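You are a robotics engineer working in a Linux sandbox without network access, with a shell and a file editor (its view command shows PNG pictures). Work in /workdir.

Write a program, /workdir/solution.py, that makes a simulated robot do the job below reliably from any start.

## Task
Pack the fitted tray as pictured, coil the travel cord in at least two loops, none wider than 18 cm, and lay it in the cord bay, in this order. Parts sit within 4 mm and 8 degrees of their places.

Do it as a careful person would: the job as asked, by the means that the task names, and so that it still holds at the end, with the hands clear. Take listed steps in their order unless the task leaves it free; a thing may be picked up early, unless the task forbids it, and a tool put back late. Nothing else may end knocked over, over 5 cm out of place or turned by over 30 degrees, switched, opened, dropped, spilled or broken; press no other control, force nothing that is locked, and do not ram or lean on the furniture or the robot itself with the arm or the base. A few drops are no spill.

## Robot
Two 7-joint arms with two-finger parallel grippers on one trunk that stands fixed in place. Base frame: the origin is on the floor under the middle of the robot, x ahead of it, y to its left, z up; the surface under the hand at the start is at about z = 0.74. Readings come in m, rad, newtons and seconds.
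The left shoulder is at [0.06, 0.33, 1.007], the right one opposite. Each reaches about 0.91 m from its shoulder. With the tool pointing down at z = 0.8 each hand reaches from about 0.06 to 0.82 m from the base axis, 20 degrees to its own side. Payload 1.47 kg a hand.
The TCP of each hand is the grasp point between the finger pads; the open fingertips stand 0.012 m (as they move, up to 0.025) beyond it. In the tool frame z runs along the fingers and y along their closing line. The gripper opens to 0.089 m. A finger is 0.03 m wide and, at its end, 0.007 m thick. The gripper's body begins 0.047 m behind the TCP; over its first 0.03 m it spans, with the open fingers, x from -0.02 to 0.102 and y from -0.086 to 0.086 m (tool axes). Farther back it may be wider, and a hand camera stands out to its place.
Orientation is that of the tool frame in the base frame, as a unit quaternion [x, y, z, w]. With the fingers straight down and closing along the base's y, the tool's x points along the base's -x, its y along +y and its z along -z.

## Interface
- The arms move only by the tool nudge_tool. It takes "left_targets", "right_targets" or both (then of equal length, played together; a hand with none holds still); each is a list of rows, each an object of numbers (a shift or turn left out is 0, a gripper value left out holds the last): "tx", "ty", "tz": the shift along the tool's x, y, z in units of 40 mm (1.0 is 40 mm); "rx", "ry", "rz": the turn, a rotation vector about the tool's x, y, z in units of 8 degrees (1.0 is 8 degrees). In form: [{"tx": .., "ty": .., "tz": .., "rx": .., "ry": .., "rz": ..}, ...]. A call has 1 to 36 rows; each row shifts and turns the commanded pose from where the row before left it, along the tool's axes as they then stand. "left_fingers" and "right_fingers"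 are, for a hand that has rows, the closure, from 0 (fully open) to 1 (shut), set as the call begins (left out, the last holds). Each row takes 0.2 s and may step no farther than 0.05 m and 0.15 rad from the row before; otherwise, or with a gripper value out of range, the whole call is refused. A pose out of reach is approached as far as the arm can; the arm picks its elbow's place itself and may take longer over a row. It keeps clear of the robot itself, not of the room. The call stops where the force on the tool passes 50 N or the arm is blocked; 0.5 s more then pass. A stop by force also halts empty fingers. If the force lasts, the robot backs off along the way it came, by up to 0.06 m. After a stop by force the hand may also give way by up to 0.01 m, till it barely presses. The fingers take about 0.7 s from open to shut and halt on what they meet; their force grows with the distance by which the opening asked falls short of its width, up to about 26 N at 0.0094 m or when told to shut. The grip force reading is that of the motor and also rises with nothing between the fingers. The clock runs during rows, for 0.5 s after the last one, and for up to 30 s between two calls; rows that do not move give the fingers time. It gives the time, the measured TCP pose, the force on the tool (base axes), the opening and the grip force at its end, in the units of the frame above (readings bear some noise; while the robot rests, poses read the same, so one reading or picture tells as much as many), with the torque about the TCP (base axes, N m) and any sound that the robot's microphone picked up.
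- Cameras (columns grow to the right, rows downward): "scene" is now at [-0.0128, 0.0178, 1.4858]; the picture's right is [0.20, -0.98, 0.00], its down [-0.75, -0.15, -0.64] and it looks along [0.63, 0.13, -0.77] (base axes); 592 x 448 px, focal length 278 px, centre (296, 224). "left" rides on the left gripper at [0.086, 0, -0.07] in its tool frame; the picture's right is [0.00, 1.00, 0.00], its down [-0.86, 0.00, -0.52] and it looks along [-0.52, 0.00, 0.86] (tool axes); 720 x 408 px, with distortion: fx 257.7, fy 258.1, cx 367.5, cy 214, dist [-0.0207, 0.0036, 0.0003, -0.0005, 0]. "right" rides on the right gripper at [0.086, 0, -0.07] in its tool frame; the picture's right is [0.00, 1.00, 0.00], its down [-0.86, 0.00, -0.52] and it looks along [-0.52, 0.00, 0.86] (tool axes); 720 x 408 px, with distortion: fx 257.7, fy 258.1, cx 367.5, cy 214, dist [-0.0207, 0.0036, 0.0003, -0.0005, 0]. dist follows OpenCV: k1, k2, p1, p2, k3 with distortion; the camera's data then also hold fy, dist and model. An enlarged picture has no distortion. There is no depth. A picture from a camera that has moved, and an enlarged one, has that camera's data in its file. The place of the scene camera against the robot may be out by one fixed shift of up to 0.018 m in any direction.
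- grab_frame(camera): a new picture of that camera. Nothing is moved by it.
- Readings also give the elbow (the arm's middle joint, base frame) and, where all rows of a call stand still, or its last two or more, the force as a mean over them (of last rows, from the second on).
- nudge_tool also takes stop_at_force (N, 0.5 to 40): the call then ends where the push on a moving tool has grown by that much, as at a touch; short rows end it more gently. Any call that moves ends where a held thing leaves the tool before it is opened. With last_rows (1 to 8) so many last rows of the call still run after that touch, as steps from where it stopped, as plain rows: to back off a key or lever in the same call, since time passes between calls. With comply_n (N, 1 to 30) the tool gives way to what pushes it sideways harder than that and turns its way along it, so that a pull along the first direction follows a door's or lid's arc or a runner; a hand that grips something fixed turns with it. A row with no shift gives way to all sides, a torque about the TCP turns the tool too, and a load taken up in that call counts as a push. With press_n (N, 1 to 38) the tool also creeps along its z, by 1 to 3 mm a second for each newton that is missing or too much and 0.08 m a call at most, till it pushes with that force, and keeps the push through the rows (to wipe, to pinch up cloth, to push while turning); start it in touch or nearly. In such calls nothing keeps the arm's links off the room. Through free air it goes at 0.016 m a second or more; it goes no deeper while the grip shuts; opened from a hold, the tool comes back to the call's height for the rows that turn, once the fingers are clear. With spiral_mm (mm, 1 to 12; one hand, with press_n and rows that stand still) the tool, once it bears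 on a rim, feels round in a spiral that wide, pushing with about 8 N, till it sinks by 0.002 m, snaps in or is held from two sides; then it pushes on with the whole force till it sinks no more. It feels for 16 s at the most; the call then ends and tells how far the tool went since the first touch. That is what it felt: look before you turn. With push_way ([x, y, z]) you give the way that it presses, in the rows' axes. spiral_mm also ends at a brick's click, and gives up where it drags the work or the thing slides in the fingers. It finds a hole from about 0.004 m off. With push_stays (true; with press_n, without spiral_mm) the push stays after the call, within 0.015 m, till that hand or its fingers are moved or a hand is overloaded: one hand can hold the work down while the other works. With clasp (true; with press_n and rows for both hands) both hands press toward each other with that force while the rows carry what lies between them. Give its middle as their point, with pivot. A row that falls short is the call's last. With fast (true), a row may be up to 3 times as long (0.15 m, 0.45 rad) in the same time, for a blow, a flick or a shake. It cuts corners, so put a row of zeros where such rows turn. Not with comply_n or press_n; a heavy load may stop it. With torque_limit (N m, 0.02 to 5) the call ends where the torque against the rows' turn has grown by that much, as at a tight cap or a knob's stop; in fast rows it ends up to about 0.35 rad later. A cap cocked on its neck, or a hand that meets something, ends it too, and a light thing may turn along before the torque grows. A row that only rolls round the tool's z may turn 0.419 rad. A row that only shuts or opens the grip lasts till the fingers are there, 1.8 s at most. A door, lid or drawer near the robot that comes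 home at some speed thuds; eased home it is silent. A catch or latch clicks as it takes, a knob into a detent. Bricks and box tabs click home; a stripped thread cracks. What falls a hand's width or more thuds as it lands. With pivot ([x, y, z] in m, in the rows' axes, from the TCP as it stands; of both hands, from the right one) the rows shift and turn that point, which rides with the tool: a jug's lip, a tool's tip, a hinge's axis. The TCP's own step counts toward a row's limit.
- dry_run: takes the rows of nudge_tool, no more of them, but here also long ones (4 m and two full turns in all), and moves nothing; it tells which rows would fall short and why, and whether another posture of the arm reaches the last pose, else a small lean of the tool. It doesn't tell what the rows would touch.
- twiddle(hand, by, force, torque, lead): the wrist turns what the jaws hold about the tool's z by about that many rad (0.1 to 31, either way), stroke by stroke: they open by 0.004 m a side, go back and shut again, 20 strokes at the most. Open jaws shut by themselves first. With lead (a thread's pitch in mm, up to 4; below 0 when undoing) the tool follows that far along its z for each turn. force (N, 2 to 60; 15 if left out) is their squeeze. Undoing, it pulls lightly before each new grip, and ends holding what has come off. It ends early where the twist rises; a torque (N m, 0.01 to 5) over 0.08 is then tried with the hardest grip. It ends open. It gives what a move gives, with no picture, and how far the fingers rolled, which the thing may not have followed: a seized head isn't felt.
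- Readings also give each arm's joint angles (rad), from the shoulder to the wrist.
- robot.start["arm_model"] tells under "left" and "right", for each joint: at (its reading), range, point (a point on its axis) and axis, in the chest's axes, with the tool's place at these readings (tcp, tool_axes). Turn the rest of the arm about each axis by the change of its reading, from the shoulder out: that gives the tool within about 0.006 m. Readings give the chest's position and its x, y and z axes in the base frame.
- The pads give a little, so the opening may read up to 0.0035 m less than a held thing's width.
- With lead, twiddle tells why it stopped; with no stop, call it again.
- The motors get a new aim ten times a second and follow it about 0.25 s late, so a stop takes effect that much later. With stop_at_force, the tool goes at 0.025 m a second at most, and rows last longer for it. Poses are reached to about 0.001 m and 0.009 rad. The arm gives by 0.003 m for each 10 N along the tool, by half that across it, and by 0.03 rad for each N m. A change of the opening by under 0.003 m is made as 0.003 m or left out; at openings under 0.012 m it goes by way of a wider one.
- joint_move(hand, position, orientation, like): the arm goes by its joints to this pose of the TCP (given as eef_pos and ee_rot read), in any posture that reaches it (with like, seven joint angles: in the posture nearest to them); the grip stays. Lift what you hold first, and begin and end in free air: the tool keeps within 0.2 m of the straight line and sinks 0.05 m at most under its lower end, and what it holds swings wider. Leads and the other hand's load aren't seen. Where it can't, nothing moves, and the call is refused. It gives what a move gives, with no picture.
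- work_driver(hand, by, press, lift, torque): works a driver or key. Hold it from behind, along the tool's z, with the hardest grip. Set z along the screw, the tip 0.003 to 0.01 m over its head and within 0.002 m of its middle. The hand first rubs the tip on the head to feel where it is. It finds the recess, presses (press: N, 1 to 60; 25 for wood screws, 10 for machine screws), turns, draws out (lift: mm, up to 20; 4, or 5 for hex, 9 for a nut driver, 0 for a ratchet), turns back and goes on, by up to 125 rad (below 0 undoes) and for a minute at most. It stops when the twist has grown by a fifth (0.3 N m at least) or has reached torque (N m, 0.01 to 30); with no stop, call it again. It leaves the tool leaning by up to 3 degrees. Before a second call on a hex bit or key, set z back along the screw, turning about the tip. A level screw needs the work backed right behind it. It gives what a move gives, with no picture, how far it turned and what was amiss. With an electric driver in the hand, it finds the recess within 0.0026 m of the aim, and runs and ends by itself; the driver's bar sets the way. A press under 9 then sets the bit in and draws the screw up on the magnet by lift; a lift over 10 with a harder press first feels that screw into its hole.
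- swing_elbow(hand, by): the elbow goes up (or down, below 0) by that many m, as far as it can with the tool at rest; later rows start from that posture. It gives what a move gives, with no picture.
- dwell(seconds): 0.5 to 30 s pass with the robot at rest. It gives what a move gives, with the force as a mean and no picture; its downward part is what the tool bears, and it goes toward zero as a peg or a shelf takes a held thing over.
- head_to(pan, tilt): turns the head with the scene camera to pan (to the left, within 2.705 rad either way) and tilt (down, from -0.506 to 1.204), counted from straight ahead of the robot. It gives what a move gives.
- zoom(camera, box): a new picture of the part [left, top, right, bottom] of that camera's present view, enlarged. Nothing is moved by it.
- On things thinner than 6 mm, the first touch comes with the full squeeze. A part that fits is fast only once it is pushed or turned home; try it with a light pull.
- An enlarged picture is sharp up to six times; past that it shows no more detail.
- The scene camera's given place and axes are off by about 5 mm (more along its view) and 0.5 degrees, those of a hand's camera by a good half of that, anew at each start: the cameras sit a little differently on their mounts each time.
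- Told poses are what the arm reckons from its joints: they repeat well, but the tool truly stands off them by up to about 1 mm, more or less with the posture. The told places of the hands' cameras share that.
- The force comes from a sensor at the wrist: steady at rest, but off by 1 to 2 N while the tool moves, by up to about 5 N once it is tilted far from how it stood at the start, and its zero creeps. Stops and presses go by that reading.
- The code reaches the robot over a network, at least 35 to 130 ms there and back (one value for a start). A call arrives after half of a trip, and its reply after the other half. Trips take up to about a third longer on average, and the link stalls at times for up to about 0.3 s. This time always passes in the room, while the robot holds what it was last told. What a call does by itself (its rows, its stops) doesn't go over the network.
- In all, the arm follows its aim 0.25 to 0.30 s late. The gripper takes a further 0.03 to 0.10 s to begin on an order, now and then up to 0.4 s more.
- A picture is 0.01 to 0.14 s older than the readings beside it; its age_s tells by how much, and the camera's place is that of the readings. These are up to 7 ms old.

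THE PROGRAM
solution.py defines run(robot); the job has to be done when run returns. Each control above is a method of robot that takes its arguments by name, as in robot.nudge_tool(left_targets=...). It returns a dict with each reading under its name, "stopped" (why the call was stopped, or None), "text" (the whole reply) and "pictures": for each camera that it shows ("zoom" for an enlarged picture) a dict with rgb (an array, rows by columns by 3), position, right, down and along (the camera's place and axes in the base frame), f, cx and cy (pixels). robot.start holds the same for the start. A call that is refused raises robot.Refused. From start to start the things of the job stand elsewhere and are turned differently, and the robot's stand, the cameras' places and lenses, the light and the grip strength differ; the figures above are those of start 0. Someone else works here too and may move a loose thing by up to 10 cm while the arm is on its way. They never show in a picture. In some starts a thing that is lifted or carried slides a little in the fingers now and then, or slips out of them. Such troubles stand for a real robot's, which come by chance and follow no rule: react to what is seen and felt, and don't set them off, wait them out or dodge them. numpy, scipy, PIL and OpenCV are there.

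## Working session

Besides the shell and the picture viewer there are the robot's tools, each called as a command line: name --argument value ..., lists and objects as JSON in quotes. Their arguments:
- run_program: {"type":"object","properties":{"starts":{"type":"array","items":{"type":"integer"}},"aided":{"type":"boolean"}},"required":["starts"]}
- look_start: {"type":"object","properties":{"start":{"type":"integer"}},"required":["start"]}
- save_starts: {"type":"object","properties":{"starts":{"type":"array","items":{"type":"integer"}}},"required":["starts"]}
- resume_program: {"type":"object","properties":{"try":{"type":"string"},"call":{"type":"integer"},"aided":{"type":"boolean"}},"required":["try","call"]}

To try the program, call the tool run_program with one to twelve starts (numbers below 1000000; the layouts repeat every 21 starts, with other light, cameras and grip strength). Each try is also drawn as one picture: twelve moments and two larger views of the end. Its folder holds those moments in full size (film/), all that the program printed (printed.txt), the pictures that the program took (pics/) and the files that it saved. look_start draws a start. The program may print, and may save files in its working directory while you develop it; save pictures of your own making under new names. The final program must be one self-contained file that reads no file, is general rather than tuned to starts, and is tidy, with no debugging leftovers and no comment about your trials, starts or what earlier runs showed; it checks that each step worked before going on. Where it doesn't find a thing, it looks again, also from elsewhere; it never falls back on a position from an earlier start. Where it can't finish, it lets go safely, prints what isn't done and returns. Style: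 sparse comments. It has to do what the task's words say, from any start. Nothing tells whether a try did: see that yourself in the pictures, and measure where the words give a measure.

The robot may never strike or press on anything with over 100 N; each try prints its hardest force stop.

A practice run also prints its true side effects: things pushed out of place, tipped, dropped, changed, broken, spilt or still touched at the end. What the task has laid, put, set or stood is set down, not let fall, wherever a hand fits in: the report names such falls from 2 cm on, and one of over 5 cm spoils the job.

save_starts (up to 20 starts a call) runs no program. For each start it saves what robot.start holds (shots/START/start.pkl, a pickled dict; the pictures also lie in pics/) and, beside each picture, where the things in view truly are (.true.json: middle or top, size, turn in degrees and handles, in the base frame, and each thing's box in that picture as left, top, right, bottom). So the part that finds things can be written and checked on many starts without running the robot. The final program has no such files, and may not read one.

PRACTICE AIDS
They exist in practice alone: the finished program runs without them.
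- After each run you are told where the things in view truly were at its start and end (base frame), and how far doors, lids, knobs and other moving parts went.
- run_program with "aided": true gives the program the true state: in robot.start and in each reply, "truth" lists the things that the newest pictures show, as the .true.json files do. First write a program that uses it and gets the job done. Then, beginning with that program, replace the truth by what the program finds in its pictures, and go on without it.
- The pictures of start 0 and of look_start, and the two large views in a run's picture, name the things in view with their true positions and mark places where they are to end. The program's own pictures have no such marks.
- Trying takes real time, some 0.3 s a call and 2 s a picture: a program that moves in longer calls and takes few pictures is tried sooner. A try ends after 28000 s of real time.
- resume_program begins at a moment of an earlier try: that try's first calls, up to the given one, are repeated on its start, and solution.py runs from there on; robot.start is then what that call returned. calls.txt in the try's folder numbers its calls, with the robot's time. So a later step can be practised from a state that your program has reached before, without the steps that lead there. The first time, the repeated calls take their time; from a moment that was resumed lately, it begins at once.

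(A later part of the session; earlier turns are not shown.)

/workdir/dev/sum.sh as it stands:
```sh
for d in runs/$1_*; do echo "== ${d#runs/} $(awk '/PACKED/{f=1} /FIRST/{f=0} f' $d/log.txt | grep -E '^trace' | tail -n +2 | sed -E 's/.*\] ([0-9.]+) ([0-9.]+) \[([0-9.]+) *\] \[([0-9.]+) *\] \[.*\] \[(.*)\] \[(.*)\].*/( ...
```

```bash
cd /workdir && sh dev/sum.sh 065 && cat dev/src/62_coil.py
```

```text
== 065_start100 (f0.6269 t0.0659 a81.5) 
!KIND 3 #80 T403 77/2 ~47/28 ~43/28 S(-38,12) T403 43/28 ~43/27 L s0 C[2.36 o0] 
== 065_start101 (f0.6328 t0.0559 a86.7) (f0.6468 t0.0779 a91.9) (f0.6608 t0.0659 a95.5) 
!KIND 2 #90 T403 49/27 ~43/28 S(-36,12) T402 65/23 ~65/23 73/20 ~73/21 81/16 ~81/16 84/13 ~84/14 73/23 ~73/24 L s0 C[2.32 o24] DRAW C[1.68 o24] C[1.65 o24] TUCK C[2.26 o0] 
== 065_start102 (f0.6229 t0.0679 a81.5) 
!KIND 3 #90 T403 56/14 ~47/21 ~47/21 S(-39,12) T402 80/15 ~80/15 72/21 ~72/22 88/7 ~80/14 ~80/14 76/12 ~76/11 76/13 ~76/14 72/13 ~72/13 76/14 ~76/15 80/10 ~72/21 ~72/21 L s0 C[2.26 o23] DRAW C[2.16 o24] TUCK C[2.16 o22] TUCK C[2.13 o22] DRAW C[2.16 o23] TUCK C[2.15 o25] TUCK C[2.16 o23] DRAW C[2.15 o24] TUCK C[2.19 o24] TUCK C[2.12 o24] 
== 065_start103 (f0.6289 t0.0639 a82.6) (f0.6049 t0.0659 a86.7) 
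!KIND 1 #100 T405 49/28 ~49/26 S(-48,12) T403 80/27 ~80/27 80/23 ~77/27 ~77/28 84/12 ~80/19 ~80/18 L s0 C[2.32 o14] TUCK C[2.29 o13] TUCK C[2.23 o17] TUCK C[2.28 o2] C[2.23 o3] DRAW C[2.23 o1] C[2.33 o1] 
== 065_start104 (f0.6309 t0.0579 a85.2) (f0.6029 t0.0499 a84.) (f0.5849 t0.0679 a81.5) 
!KIND 0 #90 T402 47/27 ~44/27 S(-36,12) T402 72/3 ~44/28 ~44/24 L S(-36,12) T401 44/27 ~44/27 L S(-36,12) T4 56/21 ~47/28 ~44/28 L S(-38,12) T402 52/27 ~47/27 L S(-39,12) T399 44/27 ~44/24 L S(-59,12) T4 44/27 ~44/27 L S(-44,12) T4 56/5 ~56/5 44/27 ~44/27 L 
== 065_start105 (f0.6328 t0.0579 a86.7) 
!KIND 3 #80 T407 47/26 ~47/25 S(-40,12) T409 43/25 ~43/25 L s0 C[2.26 o7] TUCK C[2.28 o0] 
== 065_start106 (f0.6269 t0.0639 a81.5) (f0.6089 t0.0559 a78.7) 
!KIND 1 #80 T403 47/27 ~47/27 S(-50,17) T401 47/28 ~47/28 L s135 s119 C[2.01 o36] C[0.69 o38] DRAW C[1.58 o42] C[1.39 o37] TUCK C[1.53 o40] C[1.53 o36] TUCK C[1.52 o39] C[1.63 o40] DRAW C[0.79 o51] C[1.66 o33] 
== 065_start107 (f0.6249 t0.0619 a91.7) 
!KIND 3 #80 T406 47/27 ~47/28 S(-37,12) T406 44/28 ~44/28 L s0 C[2.26 o8] TUCK C[2.29 o0] 
== 065_start108 (f0.6269 t0.0659 a86.7) 
!KIND 3 #90 T402 47/27 ~47/27 S(-38,12) T403 47/16 ~43/27 ~43/27 L s0 C[2.32 o0] 
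== 065_start109 (f0.6309 t0.0619 a90.2) (f0.6089 t0.0539 a87.8) (f0.6009 t0.0639 a86.7) 
!KIND 1 #95 T401 47/28 ~47/27 S(-42,12) T399 84/15 ~84/15 79/20 ~79/19 77/16 ~77/16 79/15 ~79/15 84/22 ~79/28 ~79/27 L s0 C[2.25 o24] DRAW C[2.25 o0] DRAW C[2.28 o2] TUCK C[2.26 o1] DRAW C[2.29 o0] 
== 065_start110 (f0.6269 t0.0639 a86.7) 
!KIND 3 #90 T408 47/22 ~47/21 S(-40,12) T408 63/11 ~63/11 47/22 ~47/22 L s0 C[2.26 o18] DRAW C[2.22 o7] TUCK C[1.36 o47] C[0.33 o42] TUCK C[1.8 o24] C[2.29 o5] TUCK C[1.76 o23] C[1.16 o29] 
== 065_start111 (f0.6229 t0.0659 a81.5) (f0.6528 t0.0639 a97.) 
!KIND 2 #85 T404 47/27 ~47/27 S(-38,12) T405 76/17 ~76/17 76/17 ~76/17 72/18 ~72/18 L s0 C[2.29 o27] DRAW C[2.23 o25] TUCK C[2.21 o23] TUCK C[2.13 o16] C[1.53 o37] DRAW C[2.22 o1] 
# ---------------------------------------------------------------- coiling the cord

# The cord is springy, so no twist may stay in it. Its plug is first led round to lie across it; this ring is pinched
# shut and turned once more round, which makes the second loop. Both loops are then carried into the bay together.
# Keys of a stroke: x, y in the tray's frame, z, then the heading, bank and pitch of the cord in the grip.
STRETCH = vec((-0.225, -0.66, 1.0, -80), (-0.175, -0.61, 0.90, -60), (-0.005, -0.45, 0.80, 10), (0.055, -0.40, 0.79, 40))
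AROUND = vec((0.095, -0.36, 0.80, 60), (0.055, -0.23, 0.82, 130), (-0.065, -0.17, 0.83, 200), (-0.145, -0.2, 0.81, 245),
             (-0.23, -0.2, 0.795, 250), (-0.347, -0.232, 0.785, 244))
RAISED = vec(-0.205, -0.30, 0.88, -85)
ROUND_AGAIN = vec((-0.2, -0.35, 0.91, 75), (-0.125, -0.35, 0.83, 80), (-0.138, -0.276, 0.825, 112), (-0.176, -0.21, 0.825, 142),
                  (-0.22, -0.16, 0.82, 168), (-0.25, -0.125, 0.81, 185), (-0.25, -0.125, 0.79, 185))
MEETING = vec(-0.22, -0.075)  # the ring is set down on the cord's first stretch within 3 cm of here
OVER_WALL = vec((-0.205, -0.09, 0.84, 205, 15, 15), (-0.18, -0.095, 0.895, 215, 14, 28), (-0.15, -0.10, 0.922, 240, 14, 32),
                (-0.12, -0.10, 0.93, 280, 14, 38), (-0.085, -0.10, 0.928, 320, 10, 38), (-0.072, -0.11, 0.905, 337, 5, 30),
                (-0.072, -0.12, 0.86, 337, 5, 18))
SWEEP = vec((-0.075, -0.11, 0.9, 337, 10, 30), (-0.08, -0.095, 0.93, 330, 25, 38), (-0.04, -0.08, 0.935, 337, 28, 35),
            (-0.05, -0.1, 0.91, 337, 15, 28))
INTO_BAY = vec((-0.072, -0.14, 0.815, 338, 0, 8), (-0.073, -0.147, 0.777, 339, 0, 0))
BAY_RIM = resample(vec((-0.124, -0.01, RIM), (-0.124, -0.187, RIM), (0.046, -0.187, RIM), (0.046, -0.01, RIM)), 0.002)
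OVER_BAY = [((-0.04, -0.16, 0.27), (-0.04, -0.17), 90), ((-0.14, -0.15, 0.27), (-0.05, -0.17), 90),
            ((0.03, -0.15, 0.27), (-0.04, -0.17), 90), ((-0.07, -0.1, 0.27), (-0.12, -0.1), 0)]
LEAD, PINCH_AT, TAIL = 0.19, 0.627, 0.064  # from the dryer to the first and to the second loop, and from that to the plug
SPRING = 0.008  # by which the tail draws back when it is let go
WATCH = ((-0.16, 0.18, 0.195), (-0.17, -0.07, 0.04), 75)
PLUG_GRIP = TABLE + 0.026
STACKED = 0.0053  # the opening at which the strands lie one above the other, so that each is clamped
FIRM = 17
WORKING = ((0.012, 0), (0.014, 0.2), (0.014, -0.2), (0.02, 0.3), (0.02, -0.3))  # openings and turns that settle the strands
WRIST_PLAY = 160
TABLE_EDGE = -0.41
OVER_CORD = [((-0.205, -0.36, 0.38), (-0.205, -0.36), 90), ((-0.005, -0.16, 0.38), (-0.105, -0.13), 90),
             ((-0.275, -0.16, 0.38), (-0.205, -0.11), 90), ((-0.175, -0.01, 0.38), (-0.175, 0.02), 90)]
Crossing = collections.namedtuple("Crossing", "first tail point heading angle")


def crossing(cord):
    """Where the cord's end lies across it, or None."""
    fine = resample(cord, 0.002)
    s, angle = np.linspace(0, CORD_LENGTH, len(fine)), headings(fine)
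    apart = np.linalg.norm(fine[:, None, :2] - fine[:, :2], axis=2)
    apart[(s[:, None] > s - 0.25) | (s < 0.8) | (s[:, None] < 0.35)] = 1
    i, j = np.unravel_index(apart.argmin(), apart.shape)
    between = angle[i] - angle[j] + 360
    if apart[i, j] < 0.004 and 10 < between < 130:
        return Crossing(s[i], CORD_LENGTH - s[j], (fine[i] + fine[j]) / 2, angle[i] - between / 2, between)
    return None


def leaned(hand, p, R):
    """The same attitude, tipped outward as far as the arm needs to reach the point."""
    way, angle = outward(hand, p), np.radians(np.arange(0, 45, 0.5))
    far, high = (p - hand.chain.shoulder) @ way, p[2] - hand.chain.shoulder[2]
    wrist = np.hypot(far - 0.247 * np.sin(angle) - 0.076 * np.cos(angle), high + 0.247 * np.cos(angle) - 0.076 * np.sin(angle))
    more = angle[(wrist < 0.638).argmax()] - np.arcsin(R[:, 2] @ way)
    return turn(max(more, 0) * np.clip((far - 0.55) / 0.07, 0, 1) * np.cross(way, UP)) @ R


class Coiler(Packer):
    """Coils the cord with the right hand; back tells whether the tool's x points back along the cord."""

    wound = None  # the plug's heading with all the turns that it has been given
    left_at = None  # where the cord's end was last let go

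    def pose(self, key, back):
        p, (course, bank, pitch) = from_tray(self.room.tray, key[:3]), np.radians(np.r_[key, 0, 0][3:6])
        R = Rot.from_euler("ZYX", [self.room.tray[2] + course, -pitch, bank]).as_matrix()
        R = leaned(self.right, p, R @ aim(np.pi * back))
        return p - 0.022 * (R[:, 2] + UP), R

    def key(self, point, course):
        return np.r_[to_tray(self.room.tray, point), course - np.degrees(self.room.tray[2])]

    def stroke(self, keys, back=True, wound=360):
        """Carry the cord through the keys; the plug is wound by so much more than the cord in the grip."""
        hand, keys, poses = self.right, [np.r_[key, 0, 0][:6] for key in keys], []
        for a, b in zip(keys, keys[1:]):
            n = int(max(np.linalg.norm(b[:3] - a[:3]) / 0.022, np.linalg.norm(b[3:] - a[3:]) / 7)) + 1
            poses += [(self.pose(key, back), key[3]) for key in np.linspace(a, b, n + 1)[1:]]
        stop = hand.follow([pose for pose, _ in poses])
        log("stroke", stop, keys[-1][:4], (hand.p - poses[-1][0][0]) * 1000, np.degrees(np.linalg.norm(rotvec(hand.R.T @ poses[-1][0][1]))).round(1), hand.read("joint angles").round(2), hand.gap)  #D
        self.wound = wound + min(poses, key=lambda entry: np.linalg.norm(entry[0][0] - hand.p))[1]
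        self.left_at = hand.p
        if hand.gap < 0.0025:
            raise Trouble("the cord slipped out of the fingers")
        if stop:
            raise Trouble(f"the hand with the cord was {stop}")

    def line(self, views, search=LOOSE, length=CORD_LENGTH, hidden=None):
        """Trace the cord; hidden holds, for each view, the pieces of what stands before it."""
        dryer, brush = self.room.parts["dryer"], placed("brush", self.place("brush"))
        root = moved(dryer, vec(0.054, 0, 0) + 0.136 * HANDLE_WAY)
        maps = [cord_evidence(view, search, [*brush, *pieces]) for view, pieces in zip(views, hidden or [[]] * len(views))]
        return trace_cord(views, maps, root, dryer[:3, :3] @ HANDLE_WAY, self.room.tray, search, length)

    def trace(self):
        """The cord's line and the plug's pose."""
        self.right.fingers(0)
        views = self.tour(self.right, self.room.tray, OVER_CORD)
        cord, support = self.line(views)
        plug = self.find_plug(cord[-1], views)
        if self.wound is None:
            followed = np.linalg.norm(cord[-1] - plug[:3, 3]) < 0.08
            self.wound = headings(cord if followed else np.array([cord[0], plug[:3, 3]]))[-1]
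        log("trace", support.mean().round(2), support.min().round(2), "end", to_tray(self.room.tray, cord[-1]), headings(cord)[-1].round(), self.course(plug).round(), *[np.array([x]).ravel() for x in crossing(cord) or ()]); np.save(f"trace_{TAG[0]}.npy", cord)  #D
        return cord, plug

    def find_plug(self, near, views=None):
        """Look for the plug near a point, then all over the table; what is seen from afar is checked from close by."""
        def among(spots, views):
            at = to_tray(self.room.tray, spots)[:, :2]
            spots = spots[(at[:, 0] > TABLE_EDGE) & (~self.room.on_tray(spots) | (np.abs(at - BAY[:2]) < BAY_HALF).all(1))]
            if not len(spots):
                raise Trouble("the plug cannot lie there")
            return find("plug", views, spots)

        def around(point, reach, views=None):
            spots = point * [1, 1, 0] + box_points(*[np.arange(-reach, reach, 0.004)] * 2, [TABLE])
            spots[self.room.on_tray(spots), 2] = FLOOR
            return among(spots, views or self.tour(self.right, point, ROUND, 0.3))

        def anywhere(views):
            return around(among(self.spots(views), views)[0][:3, 3], 0.03)

        looks = [(lambda: around(near, 0.06, views), 0.45), (lambda: anywhere(views), 0.29)] if views else []
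        looks += [(lambda at=at, reach=reach: around(at, reach), 0.29) for at, reach in ((near, 0.06), (self.left_at, 0.13)) if at is not None]
        looks += [(lambda stops=stops: anywhere(self.tour(self.right, self.room.tray, stops)), 0.29) for stops in (OVER_CORD, RIGHT_SIDE, FRONT)]
        for look, enough in looks:
            with contextlib.suppress(Trouble):
                plug, score = look()
                log("plug at" if score > enough else "plug?", to_tray(self.room.tray, plug[:3, 3]), np.degrees(heading(plug[:3, 0])).round(), round(score, 2))  #D
                if score > enough:
                    return plug
        raise Trouble("the plug is nowhere to be seen")

    def course(self, plug):
        return self.wound + np.degrees(wrap(heading(plug[:3, 0]) - np.radians(self.wound)))

    def take_plug(self, plug, back):
        """Grip the plug; gives the key of the grip."""
        hand, gap = self.right, 0.038 if self.room.on_tray(plug[:3, 3]) else 0.05
        for height in (HOVER, 0):
            key = self.key(vec(*(plug[:3, 3] - 0.006 * plug[:3, 0])[:2], plug[2, 3] + 0.017), self.course(plug))
            p, R = self.pose(key, back)
            if height:
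                self.go(hand, p + height * UP, R)
                hand.fingers(gap)
                fit, score = best_fit("plug", [plug], [hand.look(plug[:3, 3], 0.16)], vec(0.004, 0.004, 0, 0, 0, 0.1), (5, 3, 2, 1.5))
                log("plug", (fit - plug)[:3, 3] * 1000, round(score, 2))  #D
                if score < 0.25:
                    raise Trouble("the plug has been moved")
                plug = fit
        if Relief(stamp(np.zeros_like(self.room.seen), self.room.tray_pieces())).hand(p, R, gap, 0) < -0.002:
            raise Trouble("the plug lies too near a wall of the tray")
        hand.move(p + 0.025 * UP, R)
        hand.move(p, R, stop_at_force=6)
        if hand.p[2] > p[2] + 0.007 or not 0.015 < hand.fingers(0) < 0.036:
            self.release(hand, gap)
            raise Trouble("the grip on the plug is wrong")
        return key

    def lead(self, plug, keys, back):
        """Take the plug through the keys and set it down under the last."""
        hand = self.right
        first = self.take_plug(plug, back)
        last = vec(*keys[-1][:2], PLUG_GRIP + 0.0005, keys[-1][3])
        self.stroke([first, first + vec(0, 0, 0.025, 0), *keys, last + vec(0, 0, 0.012, 0)], back, 0)
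        if hand.gap < 0.012:
            raise Trouble("the plug slid through the fingers")
        hand.move(*self.pose(last, back), step=0.002, stop_at_force=3)
        for gap in (0.029, 0.033, 0.04, 0.05, 0.065):
            hand.fingers(gap)
        hand.move(hand.p + 0.025 * UP, step=0.004)
        hand.move(hand.p + 0.05 * UP)
        hand.fingers(0)

    def straight_course(self, point):
        """The heading of the cord at which the wrist is in the middle of its range."""
        return np.degrees(heading(point - self.right.chain.shoulder)) + 9

    def unwind(self):
        """Turn the plug back, grip by grip, till the cord has no loops; gives the plug's pose."""
        for i in range(5):
            TAG[0] = f"a{i}"  #D
            _, plug = self.trace()
            course = self.course(plug)
            turned = course - self.straight_course(plug[:3, 3])
            if abs(turned) < WRIST_PLAY:
                return plug
            way, half_turns = np.sign(turned), np.ceil((abs(turned) - WRIST_PLAY) / 180)
            spot = vec(-0.2, -0.42, 0.82)
            end = way * max(way * self.straight_course(from_tray(self.room.tray, spot)) + 180 * half_turns - WRIST_PLAY, 0)
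            log("unwind", course, half_turns, end)  #D
            above = self.key(vec(*plug[:2, 3], 0.92), course)
            self.lead(plug, [above, vec(-0.22, -0.55, 0.97, (course + 3 * end) / 4), vec(*spot, end)], half_turns % 2)
        raise Trouble("the cord stays twisted")

    def make_loop(self):
        """Lay the cord's end across it; gives the crossing."""
        self.lead(self.unwind(), STRETCH, False)
        TAG[0] = "b"  #D
        self.lead(self.find_plug(from_tray(self.room.tray, STRETCH[-1, :3])), AROUND, True)
< truncated lines 227-258 >
...), R, step=0.001, stop_at_force=3)
            ground = hand.p[2] - tip_depth(hand.gap)
            log("touch", round(ground, 4))  #D
            if wider is None or ground < TABLE + 0.0032:
                break
            hand.move(hand.p + 0.006 * UP)
            hand.fingers(wider)
        for gap in [*np.arange(hand.gap - 0.01, 0.011, -0.01), 0]:
            hand.move(vec(*p[:2], ground + tip_depth(max(gap, 0.005)) + 0.0002), R, right_fingers=1 - gap / FULL_GAP)
        p = hand.p
        for worked, (gap, twist) in enumerate(3 * WORKING):
            if self.clamp() and (hand.gap < STACKED or worked >= patience):
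                return
            hand.move(p, yawed(twist) @ R, right_fingers=1 - gap / FULL_GAP)
        self.clamp()

    def pinch(self, cross):
        """Grip both strands at the crossing, with the wrist flipped so that it can turn on afterwards."""
        hand = self.right
        key = self.key(vec(*cross.point[:2], TABLE + tip_depth(0.005)), cross.heading)
        p, R = self.pose(key, True)
        for height, swivel in ((0.16, 0.35), (0.22, 0.2), (0.13, 0.5), (0.27, 0.35)):
            q, _ = hand.chain.inverse(p + height * UP, R @ yawed(np.pi))
            q[0, 4:6] = 2.9, -q[0, 5]
            with contextlib.suppress(Trouble):
                hand.jump(p + height * UP, R, hand.chain.inverse(p + height * UP, R, q, 100, swivel)[0][0])
                break
        else:
            raise Trouble("the wrist cannot be flipped")
        hand.fingers(0.072)
        hand.move(p + 0.003 * UP, R)
        self.gather(p, R, 10)
        return key

    def swap_wrist(self, p, R, q):
        """Go over to another posture of the wrist in small steps, the TCP on a straight line."""
        hand = self.right
        start, angles = hand.p, hand.read("joint angles")
        for u in np.linspace(0, 1, 11)[1:]:
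            step = angles + u * (q - angles)
            for _ in range(10):
                tcp, tool, points, axes = hand.chain.forward(step)
                step[[0, 1, 3]] += np.linalg.solve(np.cross(axes[0], tcp[0] - points[0])[[0, 1, 3]].T, start + u * (p - start) - tcp[0])
            hand.jump(tcp[0], tool[0], step)

    def stand_by(self):
        centre, (eye, target, facing) = vec(*self.room.tray[:2], TABLE), WATCH
        self.travel(self.left, *viewpoint(centre + eye, centre + target, np.radians(facing)))

    def watch(self, length):
        """The first stretch of the cord, seen from both hands."""
        hand, middle = self.right, from_tray(self.room.tray, vec(-0.16, -0.06, 0.77))
        self.stand_by()
        in_the_way = [hand.p + piece @ hand.R.T for piece in hand_pieces(hand.gap)]
        return self.line([self.left.look(middle, 0.3), hand.look()], LIFTED, length, [in_the_way, []])[0]

    def lead_round(self, key):
        """Lead the pinched ring round to the cord's first stretch."""
        hand = self.right
        self.stroke([key, key + vec(0, 0, 0.04, 0), RAISED])
        p, R = self.pose(ROUND_AGAIN[0], True)
        self.swap_wrist(p, R, hand.chain.inverse(p, R)[0][0])
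        self.stand_by()
        TAG[0] = "w"  #D
        self.stroke(ROUND_AGAIN)
        return ROUND_AGAIN[-1]

    def black_spots(self, z):
        """Where the right hand sees the cord, if it lies at this height: offsets along and across the fingers."""
        hand = self.right
        view = hand.look()
        ground = view.on_plane(np.argwhere(cord_evidence(view, COILED, []) > 0.75)[:, ::-1].astype(float), z) - hand.p
        return ground @ unit(hand.R[:, 0] * [1, 1, 0]), ground @ unit(hand.R[:, 1] * [1, 1, 0])

    def straddle(self):
        """Bring the open fingers to either side of the strands below, short of the loops' far side."""
        hand = self.right
        along, across = self.black_spots(TABLE + 0.003)
        below = (np.abs(along) < 0.013) & (np.abs(across + 0.008) < 0.041)
        outer = across[below].min(initial=-0.026) - 0.01
        inner = across[below & (along < -0.002)].max(initial=0.003) + 0.009
        log("straddle", round(outer, 3), round(inner, 3))  #D
        hand.move(hand.p + (outer + inner) / 2 * hand.R[:, 1], right_fingers=max(1 - (inner - outer) / FULL_GAP, 0))
        hand.look()  #D

    def regrip(self, key):
        """Set the ring down on the cord's first stretch and grip them together; gives the key reached."""
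        hand, course = self.right, ROUND_AGAIN[-1, 3]
        inward = yawed(np.radians(course))[:, 1]
        for z in (0.785, 0.777):
            cord = self.watch(LEAD + 0.01)
            last, key = key, self.key(vec(*cord[round(LEAD / CORD_STEP), :2], z) - 0.018 * inward, course)
            log("lower", key * [1000, 1000, 1000, 1], ((cord[16::3] - hand.p) @ hand.R * 1000).round().astype(int).tolist())  #D
            if np.abs(key[:2] - MEETING).max() > 0.03:
                key[:2] = MEETING
            self.stroke([last, key])
        for u in (0.2, 0.4, 0.7, 1):
            p, R = self.pose(key + u * vec(*0.016 * inward, 12), True)
            hand.move(p, R, right_fingers=1 - 0.054 * u / FULL_GAP)
        hand.move(p + 0.007 * R[:, 1], R, right_fingers=1 - 0.068 / FULL_GAP)
        key += vec(*0.016 * inward, 12)
        self.straddle()
        self.gather(p, R, 2)
        key[2] = hand.p[2]
        raised = vec(*(key[:2] + [0.012, -0.008]), 0.80, 200, 15)
        self.stroke([key, raised])
        return raised

    def holds_lead(self):
        """Whether the cord's first stretch is seen to rise with the fingers."""
        end = self.watch(LEAD - 0.04)[-1]
        log("lead", (end - self.right.p) @ self.right.R * 1000, round(end[2] - TABLE, 3), self.right.gap, NCALL[0])  #D
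        return end[2] > TABLE + 0.03

    def let_go(self, gaps):
        """Open step by step and rise, till the fingers shut on nothing."""
        hand = self.right
        for gap in gaps:
            hand.fingers(gap)
        for gap in (max(hand.gap, 0.034), 0.075):
            hand.move(hand.p + 0.03 * UP, step=0.004)
            if gap < 0.05: hand.look()  #D
            hand.fingers(gap)
        for _ in range(3):
            hand.move(hand.p + 0.04 * UP)
            if hand.fingers(0) < 0.002:
                return
            log("TROUBLE still held", hand.gap)  #D
            hand.fingers(FULL_GAP)
        raise Trouble("the cord clings to the fingers")

    def strays(self):
        """Whether a strand hangs on the outer side of the fingers."""
        along, across = self.black_spots(RIM)
        log("strays", ((across < -0.03) & (np.hypot(along, across) < 0.16)).sum())  #D
        return ((across < -0.03) & (np.hypot(along, across) < 0.16)).sum() > 120

    def stow(self, key):
        """Carry the coil into the bay, or back again if a loop stays outside; tells if it is in."""
        self.park(self.left)
        keys = [key, *OVER_WALL]
        for _ in range(3):
            self.stroke(keys)
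            if not self.strays():
                self.stroke([OVER_WALL[-1], *INTO_BAY])
                self.right.look()  #D
                self.let_go((0.012, 0.018, 0.026))
                return True
            keys = [OVER_WALL[-1], *SWEEP, OVER_WALL[-1]]
        self.stroke([*OVER_WALL[::-1], key])
        return False

    def inspect_coil(self):
        """The cord's line, the views that show it, and whether it is clearly seen in two loops."""
        for shift in (0, vec(0.012, 0.02, 0)):
            views = self.tour(self.right, self.room.tray + shift, OVER_BAY, 0.4)
            self.refit_tray(views)
            cord, support = self.line(views, COILED)
            turns = np.ptp(headings(cord)[[0, -1]]) / 360
            log("coiled?", support.mean().round(2), support.min().round(2), "turns", turns.round(2), np.array(loop_widths(cord)), "z", cord[:, 2].mean().round(3), cord[20:, 2].max().round(3), to_tray(self.room.tray, cord[-1]), "out", self.overhang(cord).max().round(4), self.overhang(cord).argmax()); np.save(f"trace_{TAG[0]}.npy", cord)  #D
            if support.mean() > 0.72 and support.min() > 0.2 and turns > 2:
                return cord, views, True
        return cord, views, False

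    def overhang(self, cord):
        """How far each point of the cord stands out of the bay, which is open toward the dryer's handle."""
        at = to_tray(self.room.tray, cord)[:, :2]
        out = np.abs(at - BAY[:2]) - BAY_HALF
        out[(at[:, 0] < -0.06) & (at[:, 1] > BAY[1]), 1] = 0
        return out.max(1)

    def riding(self, cord, views):
        """What lies on the bay's walls, as a point, its heading and the opening that takes it; or None."""
        out = self.overhang(cord)
        out[(cord[:, 2] < RIM + 0.001) & (out < 0.009)] = 0
        if out.max() > 0.0025:
            return cord[out.argmax()], headings(cord)[out.argmax()], 0.026
        rim = from_tray(self.room.tray, BAY_RIM)
        under = gaussian_filter1d(covered(views, rim).astype(float), 3)
        if under.max() > 0.4:
            point, course = rim[under.argmax()], headings(rim)[under.argmax()]
            plug = np.linalg.norm((cord[-1] + 3 * (cord[-1] - cord[-2]) - point)[:2]) < 0.04
            return point + (0.009 if plug else 0.002) * yawed(np.radians(course))[:, 1], course, 0.05 if plug else 0.026
        return None

    def on_floor(self, p, R, way, slants):
        """The pose under p with the fingertips near the bay's floor, slanted that way as far as there is room."""
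        hand, (fingers, body) = self.right, hand_points(0.005)
        for slant in np.radians([*slants, -90]):
            Q = turn(max(slant - np.arcsin(R[:, 2] @ way), 0) * np.cross(way, UP)) @ R
            q = vec(*(p + tip_depth(0.005) * (R - Q)[:, 2])[:2], FLOOR + 0.004 - (fingers @ Q[2]).min())
            if hand.chain.inverse(q + HOVER * UP, Q)[1][0] < 0.001 and self.room.relief().above(q, Q, body, 0.008) > 0.004:
                break
        return q, Q

    def tuck(self, point, course, gap, slants):
        """Take a strand or the plug off the bay's wall, inward and down; a slanted pad does not lift it again."""
        hand, straight = self.right, self.straight_course(point)
        key = self.key(vec(*point[:2], RIM), straight + wrap(course - straight, 180))
        p, R = self.pose(key, False)
        key[2] += RIM + 0.001 - (p + hand_points(0.01)[0] @ R.T)[:, 2].min()
        p, R = self.pose(key, False)
        self.go(hand, p + HOVER * UP, R)
        hand.fingers(gap)
        hand.move(p + 0.015 * UP, R)
        hand.move(p, R, stop_at_force=4)
        width, inset = hand.fingers(0), 0.016
        log("tuck", key, gap, (hand.p - p) * 1000, hand.gap)  #D
        key[:2] = BAY[:2] + np.clip(key[:2] - BAY[:2], inset - BAY_HALF, BAY_HALF - inset)
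        hand.follow([(hand.p + 0.004 * UP, R), self.pose(key + vec(0, 0, 0.004, 0), False)], step=0.006)
        way = unit((p - hand.p) * [1, 1, 0])
        p, R = self.on_floor(hand.p, hand.R, way, slants if width < 0.012 else ())
        hand.move(p + (RIM - FLOOR) * UP, R, step=0.003)
        stop = hand.move(p, R, step=0.002, stop_at_force=3)
        log("slant", round(np.degrees(np.arcsin(hand.R[:, 2] @ way))), way, round(1000 * ((hand.p + hand_points(0.005)[0] @ hand.R.T)[:, 2].min() - FLOOR), 1), hand.gap, stop); hand.look()  #D
        self.let_go([max(width + 0.006, 0.013)])

    def draw_in(self, cord):
        """Hook the loops from within with the shut fingers, and draw them to the bay's left side."""
        hand, tray = self.right, self.room.tray
        line = to_tray(tray, np.r_[cord, cord[-1] + np.outer(range(1, 7), cord[-1] - cord[-2])])[len(cord) // 7:, :2]
        spots = BAY[:2] + box_points(np.arange(-0.04, 0.03, 0.004), np.arange(-0.064, 0, 0.004), [0])[:, :2]
        rays = line - spots[:, None]
        turns = np.ptp(np.unwrap(heading(rays))[:, [0, -1]], axis=1) / (2 * np.pi)
        room = np.linalg.norm(rays * (0.6, 1), axis=2).min(1).clip(max=0.02)
        start = spots[(room + 0.01 * turns - 0.3 * np.linalg.norm(spots - spots.mean(0), axis=1)).argmax()]
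        end = BAY[:2] + (np.clip(BAY[0] - np.ptp(line[:, 0]) / 2 - line[:, 0].min(), -0.015, 0.015), 0.064)
        R = self.pose(vec(*np.maximum(start, end), FLOOR + tip_depth(0), 0), False)[1]
        tip = hand_points(0)[0] @ R.T
        p = from_tray(tray, vec(*start, FLOOR - tip[:, 2].min())) - tip_depth(0) * R[:, 2] * [1, 1, 0]
        self.go(hand, p + HOVER * UP, R)
        hand.move(p + 0.015 * UP, R)
        hand.move(p - 0.004 * UP, R, step=0.001, stop_at_force=2.5)
        p, shift = hand.p + 0.0012 * UP, yawed(tray[2]) @ vec(*(end - start), 0)
        stop = hand.follow([(p, R), (p + shift, R), (p + shift - 0.02 * unit(shift), R)], step=0.005, stop_at_force=5)
        log("draw", start, end, round(p[2] - FLOOR + tip[:, 2].min(), 4), stop)  #D
        hand.move(hand.p + HOVER * UP, step=0.01)

    def tidy_coil(self):
        """Check the coil, and put right what stands out."""
        slants = ()
        for tries_left in range(9, -1, -1):
            TAG[0] = f"z{9 - tries_left}"  #D
            cord, views, coiled = self.inspect_coil()
            rider, fair = self.riding(cord, views), coiled and max(loop_widths(cord), default=1) < 0.178
            if fair and rider is None:
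                return
            if not tries_left or not coiled and tries_left < 6:
                raise Trouble("a strand still lies on the bay's wall" if fair else "the cord is not seen in two small loops")
            if rider is None or tries_left % 3 == 0 and (not fair or self.overhang(cord).max() > 0.015):
                self.draw_in(cord)
            else:
                self.tuck(*rider, slants)
                slants = (36, 28, 20)

    def drop_cord(self):
        """Set down what the right hand may still hold, and bring its wrist back to the usual posture."""
        hand = self.right
        if 0.0025 < hand.gap < 0.036 and hand.read("gripper_force") > 3:
            hand.move(vec(*hand.p[:2], PLUG_GRIP), step=0.005, stop_at_force=3)
            self.let_go((hand.gap + 0.008, hand.gap + 0.02))
        if abs(hand.read("joint angles")[4]) > 1.5:
            p, R = self.pose(ROUND_AGAIN[0], True)
            hand.move(vec(*hand.p[:2], p[2]))
            self.swap_wrist(p, R, hand.chain.inverse(p, R)[0][0])

    def make_ring(self):
        """Make a ring and lead it round, afresh if need be; gives the key reached."""
        for _ in range(4):
            try:
                return self.lead_round(self.pinch(self.make_loop()))
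            except Trouble as trouble:
                print(trouble)
                log("TROUBLE", trouble, NCALL[0])  #D
                self.drop_cord()
        raise Trouble("the cord could not be coiled")

    def coil(self):
        key = self.make_ring()
        for _ in range(7):
            key = self.regrip(key)
            if self.holds_lead() and self.stow(key):
                return self.tidy_coil()
        raise Trouble("the fingers do not get the cord's first stretch")
```

```bash
cd /workdir && for s in 102 103 106 110 111 101 105 107 109; do echo == $s; grep -E '^(slant|tuck|draw|coiled|.*#[0-9]+ (slant|tuck|draw|coiled))' runs/065_start$s/log.txt | cut -c1-190; done; head -5 runs/065_start102/log.txt
```

```text
== 102
coiled? 0.81 0.41 turns 2.26 [0.1553 0.1785] z 0.76 0.787 [-0.0222 -0.1682  0.7481] out 0.0234 34 #119
draw [-0.043 -0.13 ] [-0.054 -0.034] 0.0013 None #119
coiled? 0.82 0.5 turns 2.16 [0.1927 0.1684] z 0.757 0.782 [-0.0799 -0.1211  0.7462] out 0.0243 78 #123
tuck [ 0.1 -0.1  0.8 88.9] 0.026 [0.1 0.1 5.8] 0.0 #123
slant 0 [ 1.    -0.007 -0.   ] 4.4 0.0 None #123
coiled? 0.83 0.5 turns 2.16 [0.1966 0.1595] z 0.757 0.772 [-0.0891 -0.1202  0.7462] out 0.0224 77 #129
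tuck [ 0.1 -0.1  0.8 88.4] 0.026 [-0.3 -0.2  5.2] 0.0 #129
slant 36 [ 1.     0.006 -0.   ] 4.8 0.0 None #129
coiled? 0.83 0.5 turns 2.13 [0.1974 0.1676] z 0.758 0.773 [-0.0949 -0.1127  0.7466] out 0.0226 79 #135
draw [-0.043 -0.126] [-0.0506 -0.034 ] 0.0013 None #135
coiled? 0.85 0.51 turns 2.16 [0.1931 0.1691] z 0.758 0.773 [-0.0957 -0.1131  0.7472] out 0.0234 80 #139
tuck [ 0.1 -0.1  0.8 91. ] 0.026 [-0.1  0.3  5.7] 0.0 #139
slant 36 [ 1.    0.01 -0.  ] 4.4 0.0 None #139
coiled? 0.84 0.43 turns 2.15 [0.2001 0.1638] z 0.757 0.775 [-0.0943 -0.1138  0.754 ] out 0.025 78 #145
tuck [ 0.1 -0.1  0.8 85.9] 0.026 [ 0.5 -0.2  5.7] 0.0 #145
slant 36 [ 1.      0.0085 -0.    ] 3.7 0.0 None #145
coiled? 0.83 0.5 turns 2.16 [0.1999 0.1668] z 0.757 0.772 [-0.09   -0.1124  0.7478] out 0.0237 78 #151
draw [-0.043 -0.126] [-0.0511 -0.034 ] 0.0015 None #151
coiled? 0.84 0.53 turns 2.15 [0.1991 0.1664] z 0.758 0.776 [-0.0976 -0.1081  0.7465] out 0.024 79 #155
tuck [ 0.1 -0.1  0.8 88.5] 0.026 [-0.1  0.1  5.4] 0.0 #155
slant 36 [ 1.      0.0004 -0.    ] 3.8 0.0 None #155
coiled? 0.84 0.48 turns 2.19 [0.1926 0.1644] z 0.758 0.772 [-0.0894 -0.1168  0.7455] out 0.0241 78 #161
tuck [ 0.1 -0.1  0.8 85.9] 0.026 [ 0.1 -0.   5.8] 0.0 #161
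slant 36 [ 1.     0.001 -0.   ] 5.1 0.0 None #161
coiled? 0.84 0.52 turns 2.12 [0.198  0.1659] z 0.757 0.772 [-0.0941 -0.119   0.7477] out 0.0243 78 #167
== 103
coiled? 0.86 0.51 turns 2.32 [0.1696 0.1655] z 0.768 0.793 [-0.0339 -0.1635  0.77  ] out 0.0145 74 #134
tuck [ 0.  -0.2  0.8  4.3] 0.026 [ 0.3849 -0.5871 -0.4144] 0.0046 #134
slant 0 [ 0.0005 -1.     -0.    ] 22.8 0.0046 stopped in row 5 (.. the force on the tool changed by as much as  #134
coiled? 0.87 0.52 turns 2.29 [0.1712 0.167 ] z 0.767 0.795 [-0.0435 -0.1594  0.7585] out 0.0138 74 #140
tuck [ 0.0105 -0.1958  0.7946 -0.9161] 0.026 [0.1 0.3 4.6] 0.0 #140
slant 28 [-0.0091 -1.     -0.    ] 19.1 0.0 stopped in row 7 (.. the force on the tool changed by as much as  #140
coiled? 0.84 0.48 turns 2.23 [0.1766 0.1588] z 0.763 0.795 [-0.0496 -0.1995  0.7456] out 0.0175 110 #146
tuck [ -0.   -0.2   0.8 -30.9] 0.026 [0.0496 0.3056 0.1856] 0.0077 #146
slant 36 [-0.0076 -1.     -0.    ] 4.2 0.0077 None #146
coiled? 0.84 0.0 turns 2.28 [0.169  0.1653] z 0.761 0.775 [-0.0172 -0.1845  0.753 ] out 0.0027 73 #152
coiled? 0.81 0.0 turns 2.23 [0.1738 0.167 ] z 0.761 0.773 [-0.0202 -0.1838  0.765 ] out 0.0035 27 #156
draw [-0.035 -0.122] [-0.0407 -0.034 ] 0.0014 None #156
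coiled? 0.86 0.0 turns 2.23 [0.1793 0.1498] z 0.757 0.775 [-0.0128 -0.135   0.763 ] out 0.0017 33 #160
coiled? 0.85 0.0 turns 2.33 [0.1531 0.1797] z 0.756 0.774 [-0.0053 -0.1511  0.7473] out 0.0012 27 #164
== 106
coiled? 0.64 0.0 turns 2.01 [0.2452] z 0.776 0.804 [-0.0793 -0.2123  0.7424] out 0.0369 91 #115
coiled? 0.73 0.23 turns 0.69 [0.1752] z 0.775 0.796 [0.0323 0.0052 0.7471] out 0.0384 26 #119
draw [-0.039 -0.122] [-0.054 -0.034] 0.0011 None #119
coiled? 0.59 0.0 turns 1.58 [0.2365] z 0.773 0.796 [ 0.0667 -0.1595  0.778 ] out 0.0428 100 #123
coiled? 0.6 0.0 turns 1.39 [0.2302] z 0.772 0.808 [ 0.0694 -0.1718  0.8083] out 0.0377 99 #127
tuck [ 0.  -0.2  0.8  9.6] 0.026 [ 0.0172  0.4815 -0.2144] 0.0 #127
slant 0 [-0.0097 -1.     -0.    ] 4.7 0.0 None #127
coiled? 0.6 0.0 turns 1.53 [0.2325] z 0.778 0.798 [ 0.0651 -0.1288  0.789 ] out 0.0407 31 #133
coiled? 0.59 0.0 turns 1.53 [0.2259] z 0.777 0.8 [ 0.0489 -0.1317  0.7985] out 0.0362 32 #137
tuck [ 0.  -0.2  0.8  9. ] 0.026 [0.1985 0.2141 0.1856] 0.0 #137
slant 28 [-0.0019 -1.     -0.    ] 4.7 0.0 None #137
coiled? 0.6 0.0 turns 1.52 [0.2317] z 0.778 0.802 [ 0.0652 -0.1254  0.7917] out 0.0396 98 #143
coiled? 0.64 0.0 turns 1.63 [0.2515] z 0.777 0.801 [-0.0988 -0.1177  0.7934] out 0.0401 95 #147
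draw [-0.027 -0.138] [-0.0432 -0.034 ] 0.0065 None #147
coiled? 0.58 0.0 turns 0.79 [0.2545] z 0.777 0.801 [-0.0736 -0.2171  0.7788] out 0.0514 103 #151
coiled? 0.64 0.0 turns 1.66 [0.1895] z 0.776 0.798 [0.0462 0.0152 0.7676] out 0.0334 31 #155
== 110
coiled? 0.88 0.52 turns 2.26 [0.1571 0.1436] z 0.759 0.775 [-0.0557 -0.2004  0.7751] out 0.0184 110 #127
draw [-0.047 -0.134] [-0.0411 -0.034 ] 0.002 None #127
coiled? 0.86 0.52 turns 2.22 [0.166  0.1578] z 0.756 0.772 [-0.0684 -0.1893  0.7721] out 0.0073 110 #131
tuck [ -0.1  -0.2   0.8 -22. ] 0.026 [-0.0996 -0.7442  0.5856] 0.0044 #131
slant 0 [ 0.0258 -0.9997 -0.    ] 25.9 0.0044 stopped in row 4 (.. the force on the tool changed by as much as  #131
coiled? 0.66 0.0 turns 1.36 [] z 0.759 0.8 [-0.0564 -0.2093  0.7425] out 0.0478 102 #137
coiled? 0.79 0.23 turns 0.33 [] z 0.756 0.777 [-0.0234 -0.0228  0.7473] out 0.0428 80 #141
tuck [-0.  -0.2  0.8 -2.8] 0.026 [0.179  0.3332 0.1856] 0.0 #141
slant 36 [-0.0065 -1.     -0.    ] 19.2 0.0 stopped in row 7 (.. the force on the tool changed by as much as  #141
coiled? 0.71 0.0 turns 1.8 [0.2222] z 0.766 0.8 [-0.042   0.008   0.7977] out 0.0244 86 #147
coiled? 0.87 0.49 turns 2.29 [0.1629 0.1519] z 0.755 0.777 [-0.0534 -0.1874  0.7725] out 0.0054 110 #151
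tuck [-0.1 -0.2  0.8 -1.3] 0.026 [-0.4255 -0.3599  0.1856] 0.0 #151
slant 36 [-0.0217 -0.9998 -0.    ] 3.0 0.0 None #151
coiled? 0.7 0.0 turns 1.76 [0.2245] z 0.763 0.798 [-0.0094  0.009   0.762 ] out 0.0238 89 #157
coiled? 0.8 0.05 turns 1.16 [] z 0.756 0.78 [ 0.018  -0.0635  0.7478] out 0.0294 73 #161
== 111
coiled? 0.8 0.44 turns 2.29 [0.1635 0.1575] z 0.762 0.782 [-0.0417 -0.1568  0.7817] out 0.0276 78 #121
draw [-0.035 -0.134] [-0.054 -0.034] 0.0013 None #121
coiled? 0.74 0.33 turns 2.23 [0.1791 0.1545] z 0.756 0.788 [-0.0614 -0.1376  0.7469] out 0.0253 75 #125
tuck [ 0.1 -0.1  0.8 83.4] 0.026 [-0.4 -0.3  6.4] 0.0044 #125
slant 0 [ 0.9999 -0.0122 -0.    ] 6.8 0.0044 stopped in row 13 ..: the force on the tool changed by as much as #125
coiled? 0.76 0.27 turns 2.21 [0.1767 0.1602] z 0.755 0.783 [-0.0744 -0.1303  0.7482] out 0.0236 79 #131
tuck [ 0.1 -0.1  0.8 88.5] 0.026 [-0.328  -0.0212  0.8082] 0.004 #131
slant 36 [ 0.9999  0.0135 -0.    ] 4.7 0.004 None #131
coiled? 0.79 0.08 turns 2.13 [0.1774 0.1625] z 0.755 0.782 [-0.1102 -0.098   0.7482] out 0.016 80 #137
coiled? 0.72 0.12 turns 1.53 [0.2137] z 0.757 0.781 [-0.1134 -0.0504  0.7458] out 0.0378 82 #141
draw [-0.039 -0.122] [-0.0475 -0.034 ] 0.0062 None #141
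coiled? 0.82 0.28 turns 2.22 [0.1655 0.1532] z 0.749 0.758 [-0.0575 -0.1542  0.7581] out 0.0013 89 #145
== 101
coiled? 0.84 0.45 turns 2.32 [0.1663 0.147 ] z 0.758 0.772 [-0.0214 -0.1626  0.7569] out 0.0244 77 #129
draw [-0.043 -0.134] [-0.0519 -0.034 ] 0.0011 None #129
coiled? 0.8 0.32 turns 1.68 [0.1709 0.1581] z 0.758 0.792 [ 0.0327 -0.0408  0.773 ] out 0.0242 69 #133
coiled? 0.8 0.33 turns 1.65 [0.1724 0.1512] z 0.755 0.788 [ 0.0266 -0.0345  0.7587] out 0.0248 70 #137
tuck [ 0.1 -0.1  0.8 91.1] 0.026 [-0.5 -0.2  5.8] 0.0019 #137
slant 0 [ 0.9996  0.0292 -0.    ] 9.0 0.0019 stopped in row 12 ..: the force on the tool changed by as much as #137
coiled? 0.87 0.52 turns 2.26 [0.1713 0.1416] z 0.753 0.763 [-0.028  -0.1521  0.7486] out 0.0 0 #143
== 105
coiled? 0.82 0.5 turns 2.26 [0.137  0.1537] z 0.763 0.796 [-0.0295 -0.1812  0.7962] out 0.0071 27 #109
tuck [-0.  -0.2  0.8 -1.3] 0.026 [-0.   1.5  1.2] 0.005 #109
slant 0 [ 0.0271 -0.9996 -0.    ] 17.8 0.0047 stopped in row 8 (.. the force on the tool changed by as much as  #109
coiled? 0.82 0.49 turns 2.28 [0.1472 0.1516] z 0.75 0.757 [-0.0373 -0.1754  0.7469] out 0.0005 35 #115
== 107
coiled? 0.84 0.51 turns 2.26 [0.1534 0.1421] z 0.763 0.785 [-0.0357 -0.1824  0.7849] out 0.0089 70 #109
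tuck [-0.028  -0.178   0.7946  0.    ] 0.05 [-0.7491 -0.2778  0.6856] 0.0136 #109
slant 0 [-0.0202 -0.9998 -0.    ] 17.8 0.0136 stopped in row 7 (.. the force on the tool changed by as much as  #109
coiled? 0.84 0.46 turns 2.29 [0.1431 0.1512] z 0.752 0.762 [-0.0244 -0.1704  0.7481] out 0.0 0 #115
== 109
coiled? 0.81 0.42 turns 2.25 [0.171  0.1619] z 0.764 0.782 [-0.0126 -0.2017  0.7727] out 0.0249 76 #134
draw [-0.047 -0.134] [-0.054 -0.034] 0.0012 None #134
coiled? 0.85 0.41 turns 2.25 [0.1552 0.1827] z 0.756 0.774 [-0.0041 -0.1181  0.7517] out 0.0004 35 #138
draw [-0.031 -0.122] [-0.0483 -0.034 ] 0.001 None #138
coiled? 0.84 0.49 turns 2.28 [0.1645] z 0.758 0.774 [ 0.0112 -0.0672  0.7731] out 0.0021 89 #142
tuck [ 0.  -0.1  0.8 90. ] 0.05 [ 1.3 -0.3 13.9] 0.0053 #142
slant 0 [ 0.9959 -0.0909 -0.    ] 29.2 0.0053 stopped in row 3 (.. the force on the tool changed by as much as  #142
coiled? 0.85 0.32 turns 2.26 [0.1982] z 0.754 0.774 [-0.0129 -0.0926  0.7582] out 0.0011 66 #148
draw [-0.043 -0.134] [-0.0431 -0.034 ] 0.0012 None #148
coiled? 0.85 0.37 turns 2.29 [0.1692] z 0.756 0.77 [-0.0142 -0.0528  0.7615] out 0.0004 49 #152
tray [0.6248 0.0606 0.0006] 0.92 #12
search diffuser [ 0.8639 -0.2404  0.74  ] [0. 0. 1.] [0.76 0.1 ] #12
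search nozzle [ 0.7071 -0.4028  0.74  ] [0. 0. 1.] [0.74 0.11] #12
slot 3.0 1.09 4 #12
search adapter [ 0.6016 -0.3438  0.74  ] [0. 0. 1.] [0.79 0.2 ] #12
```

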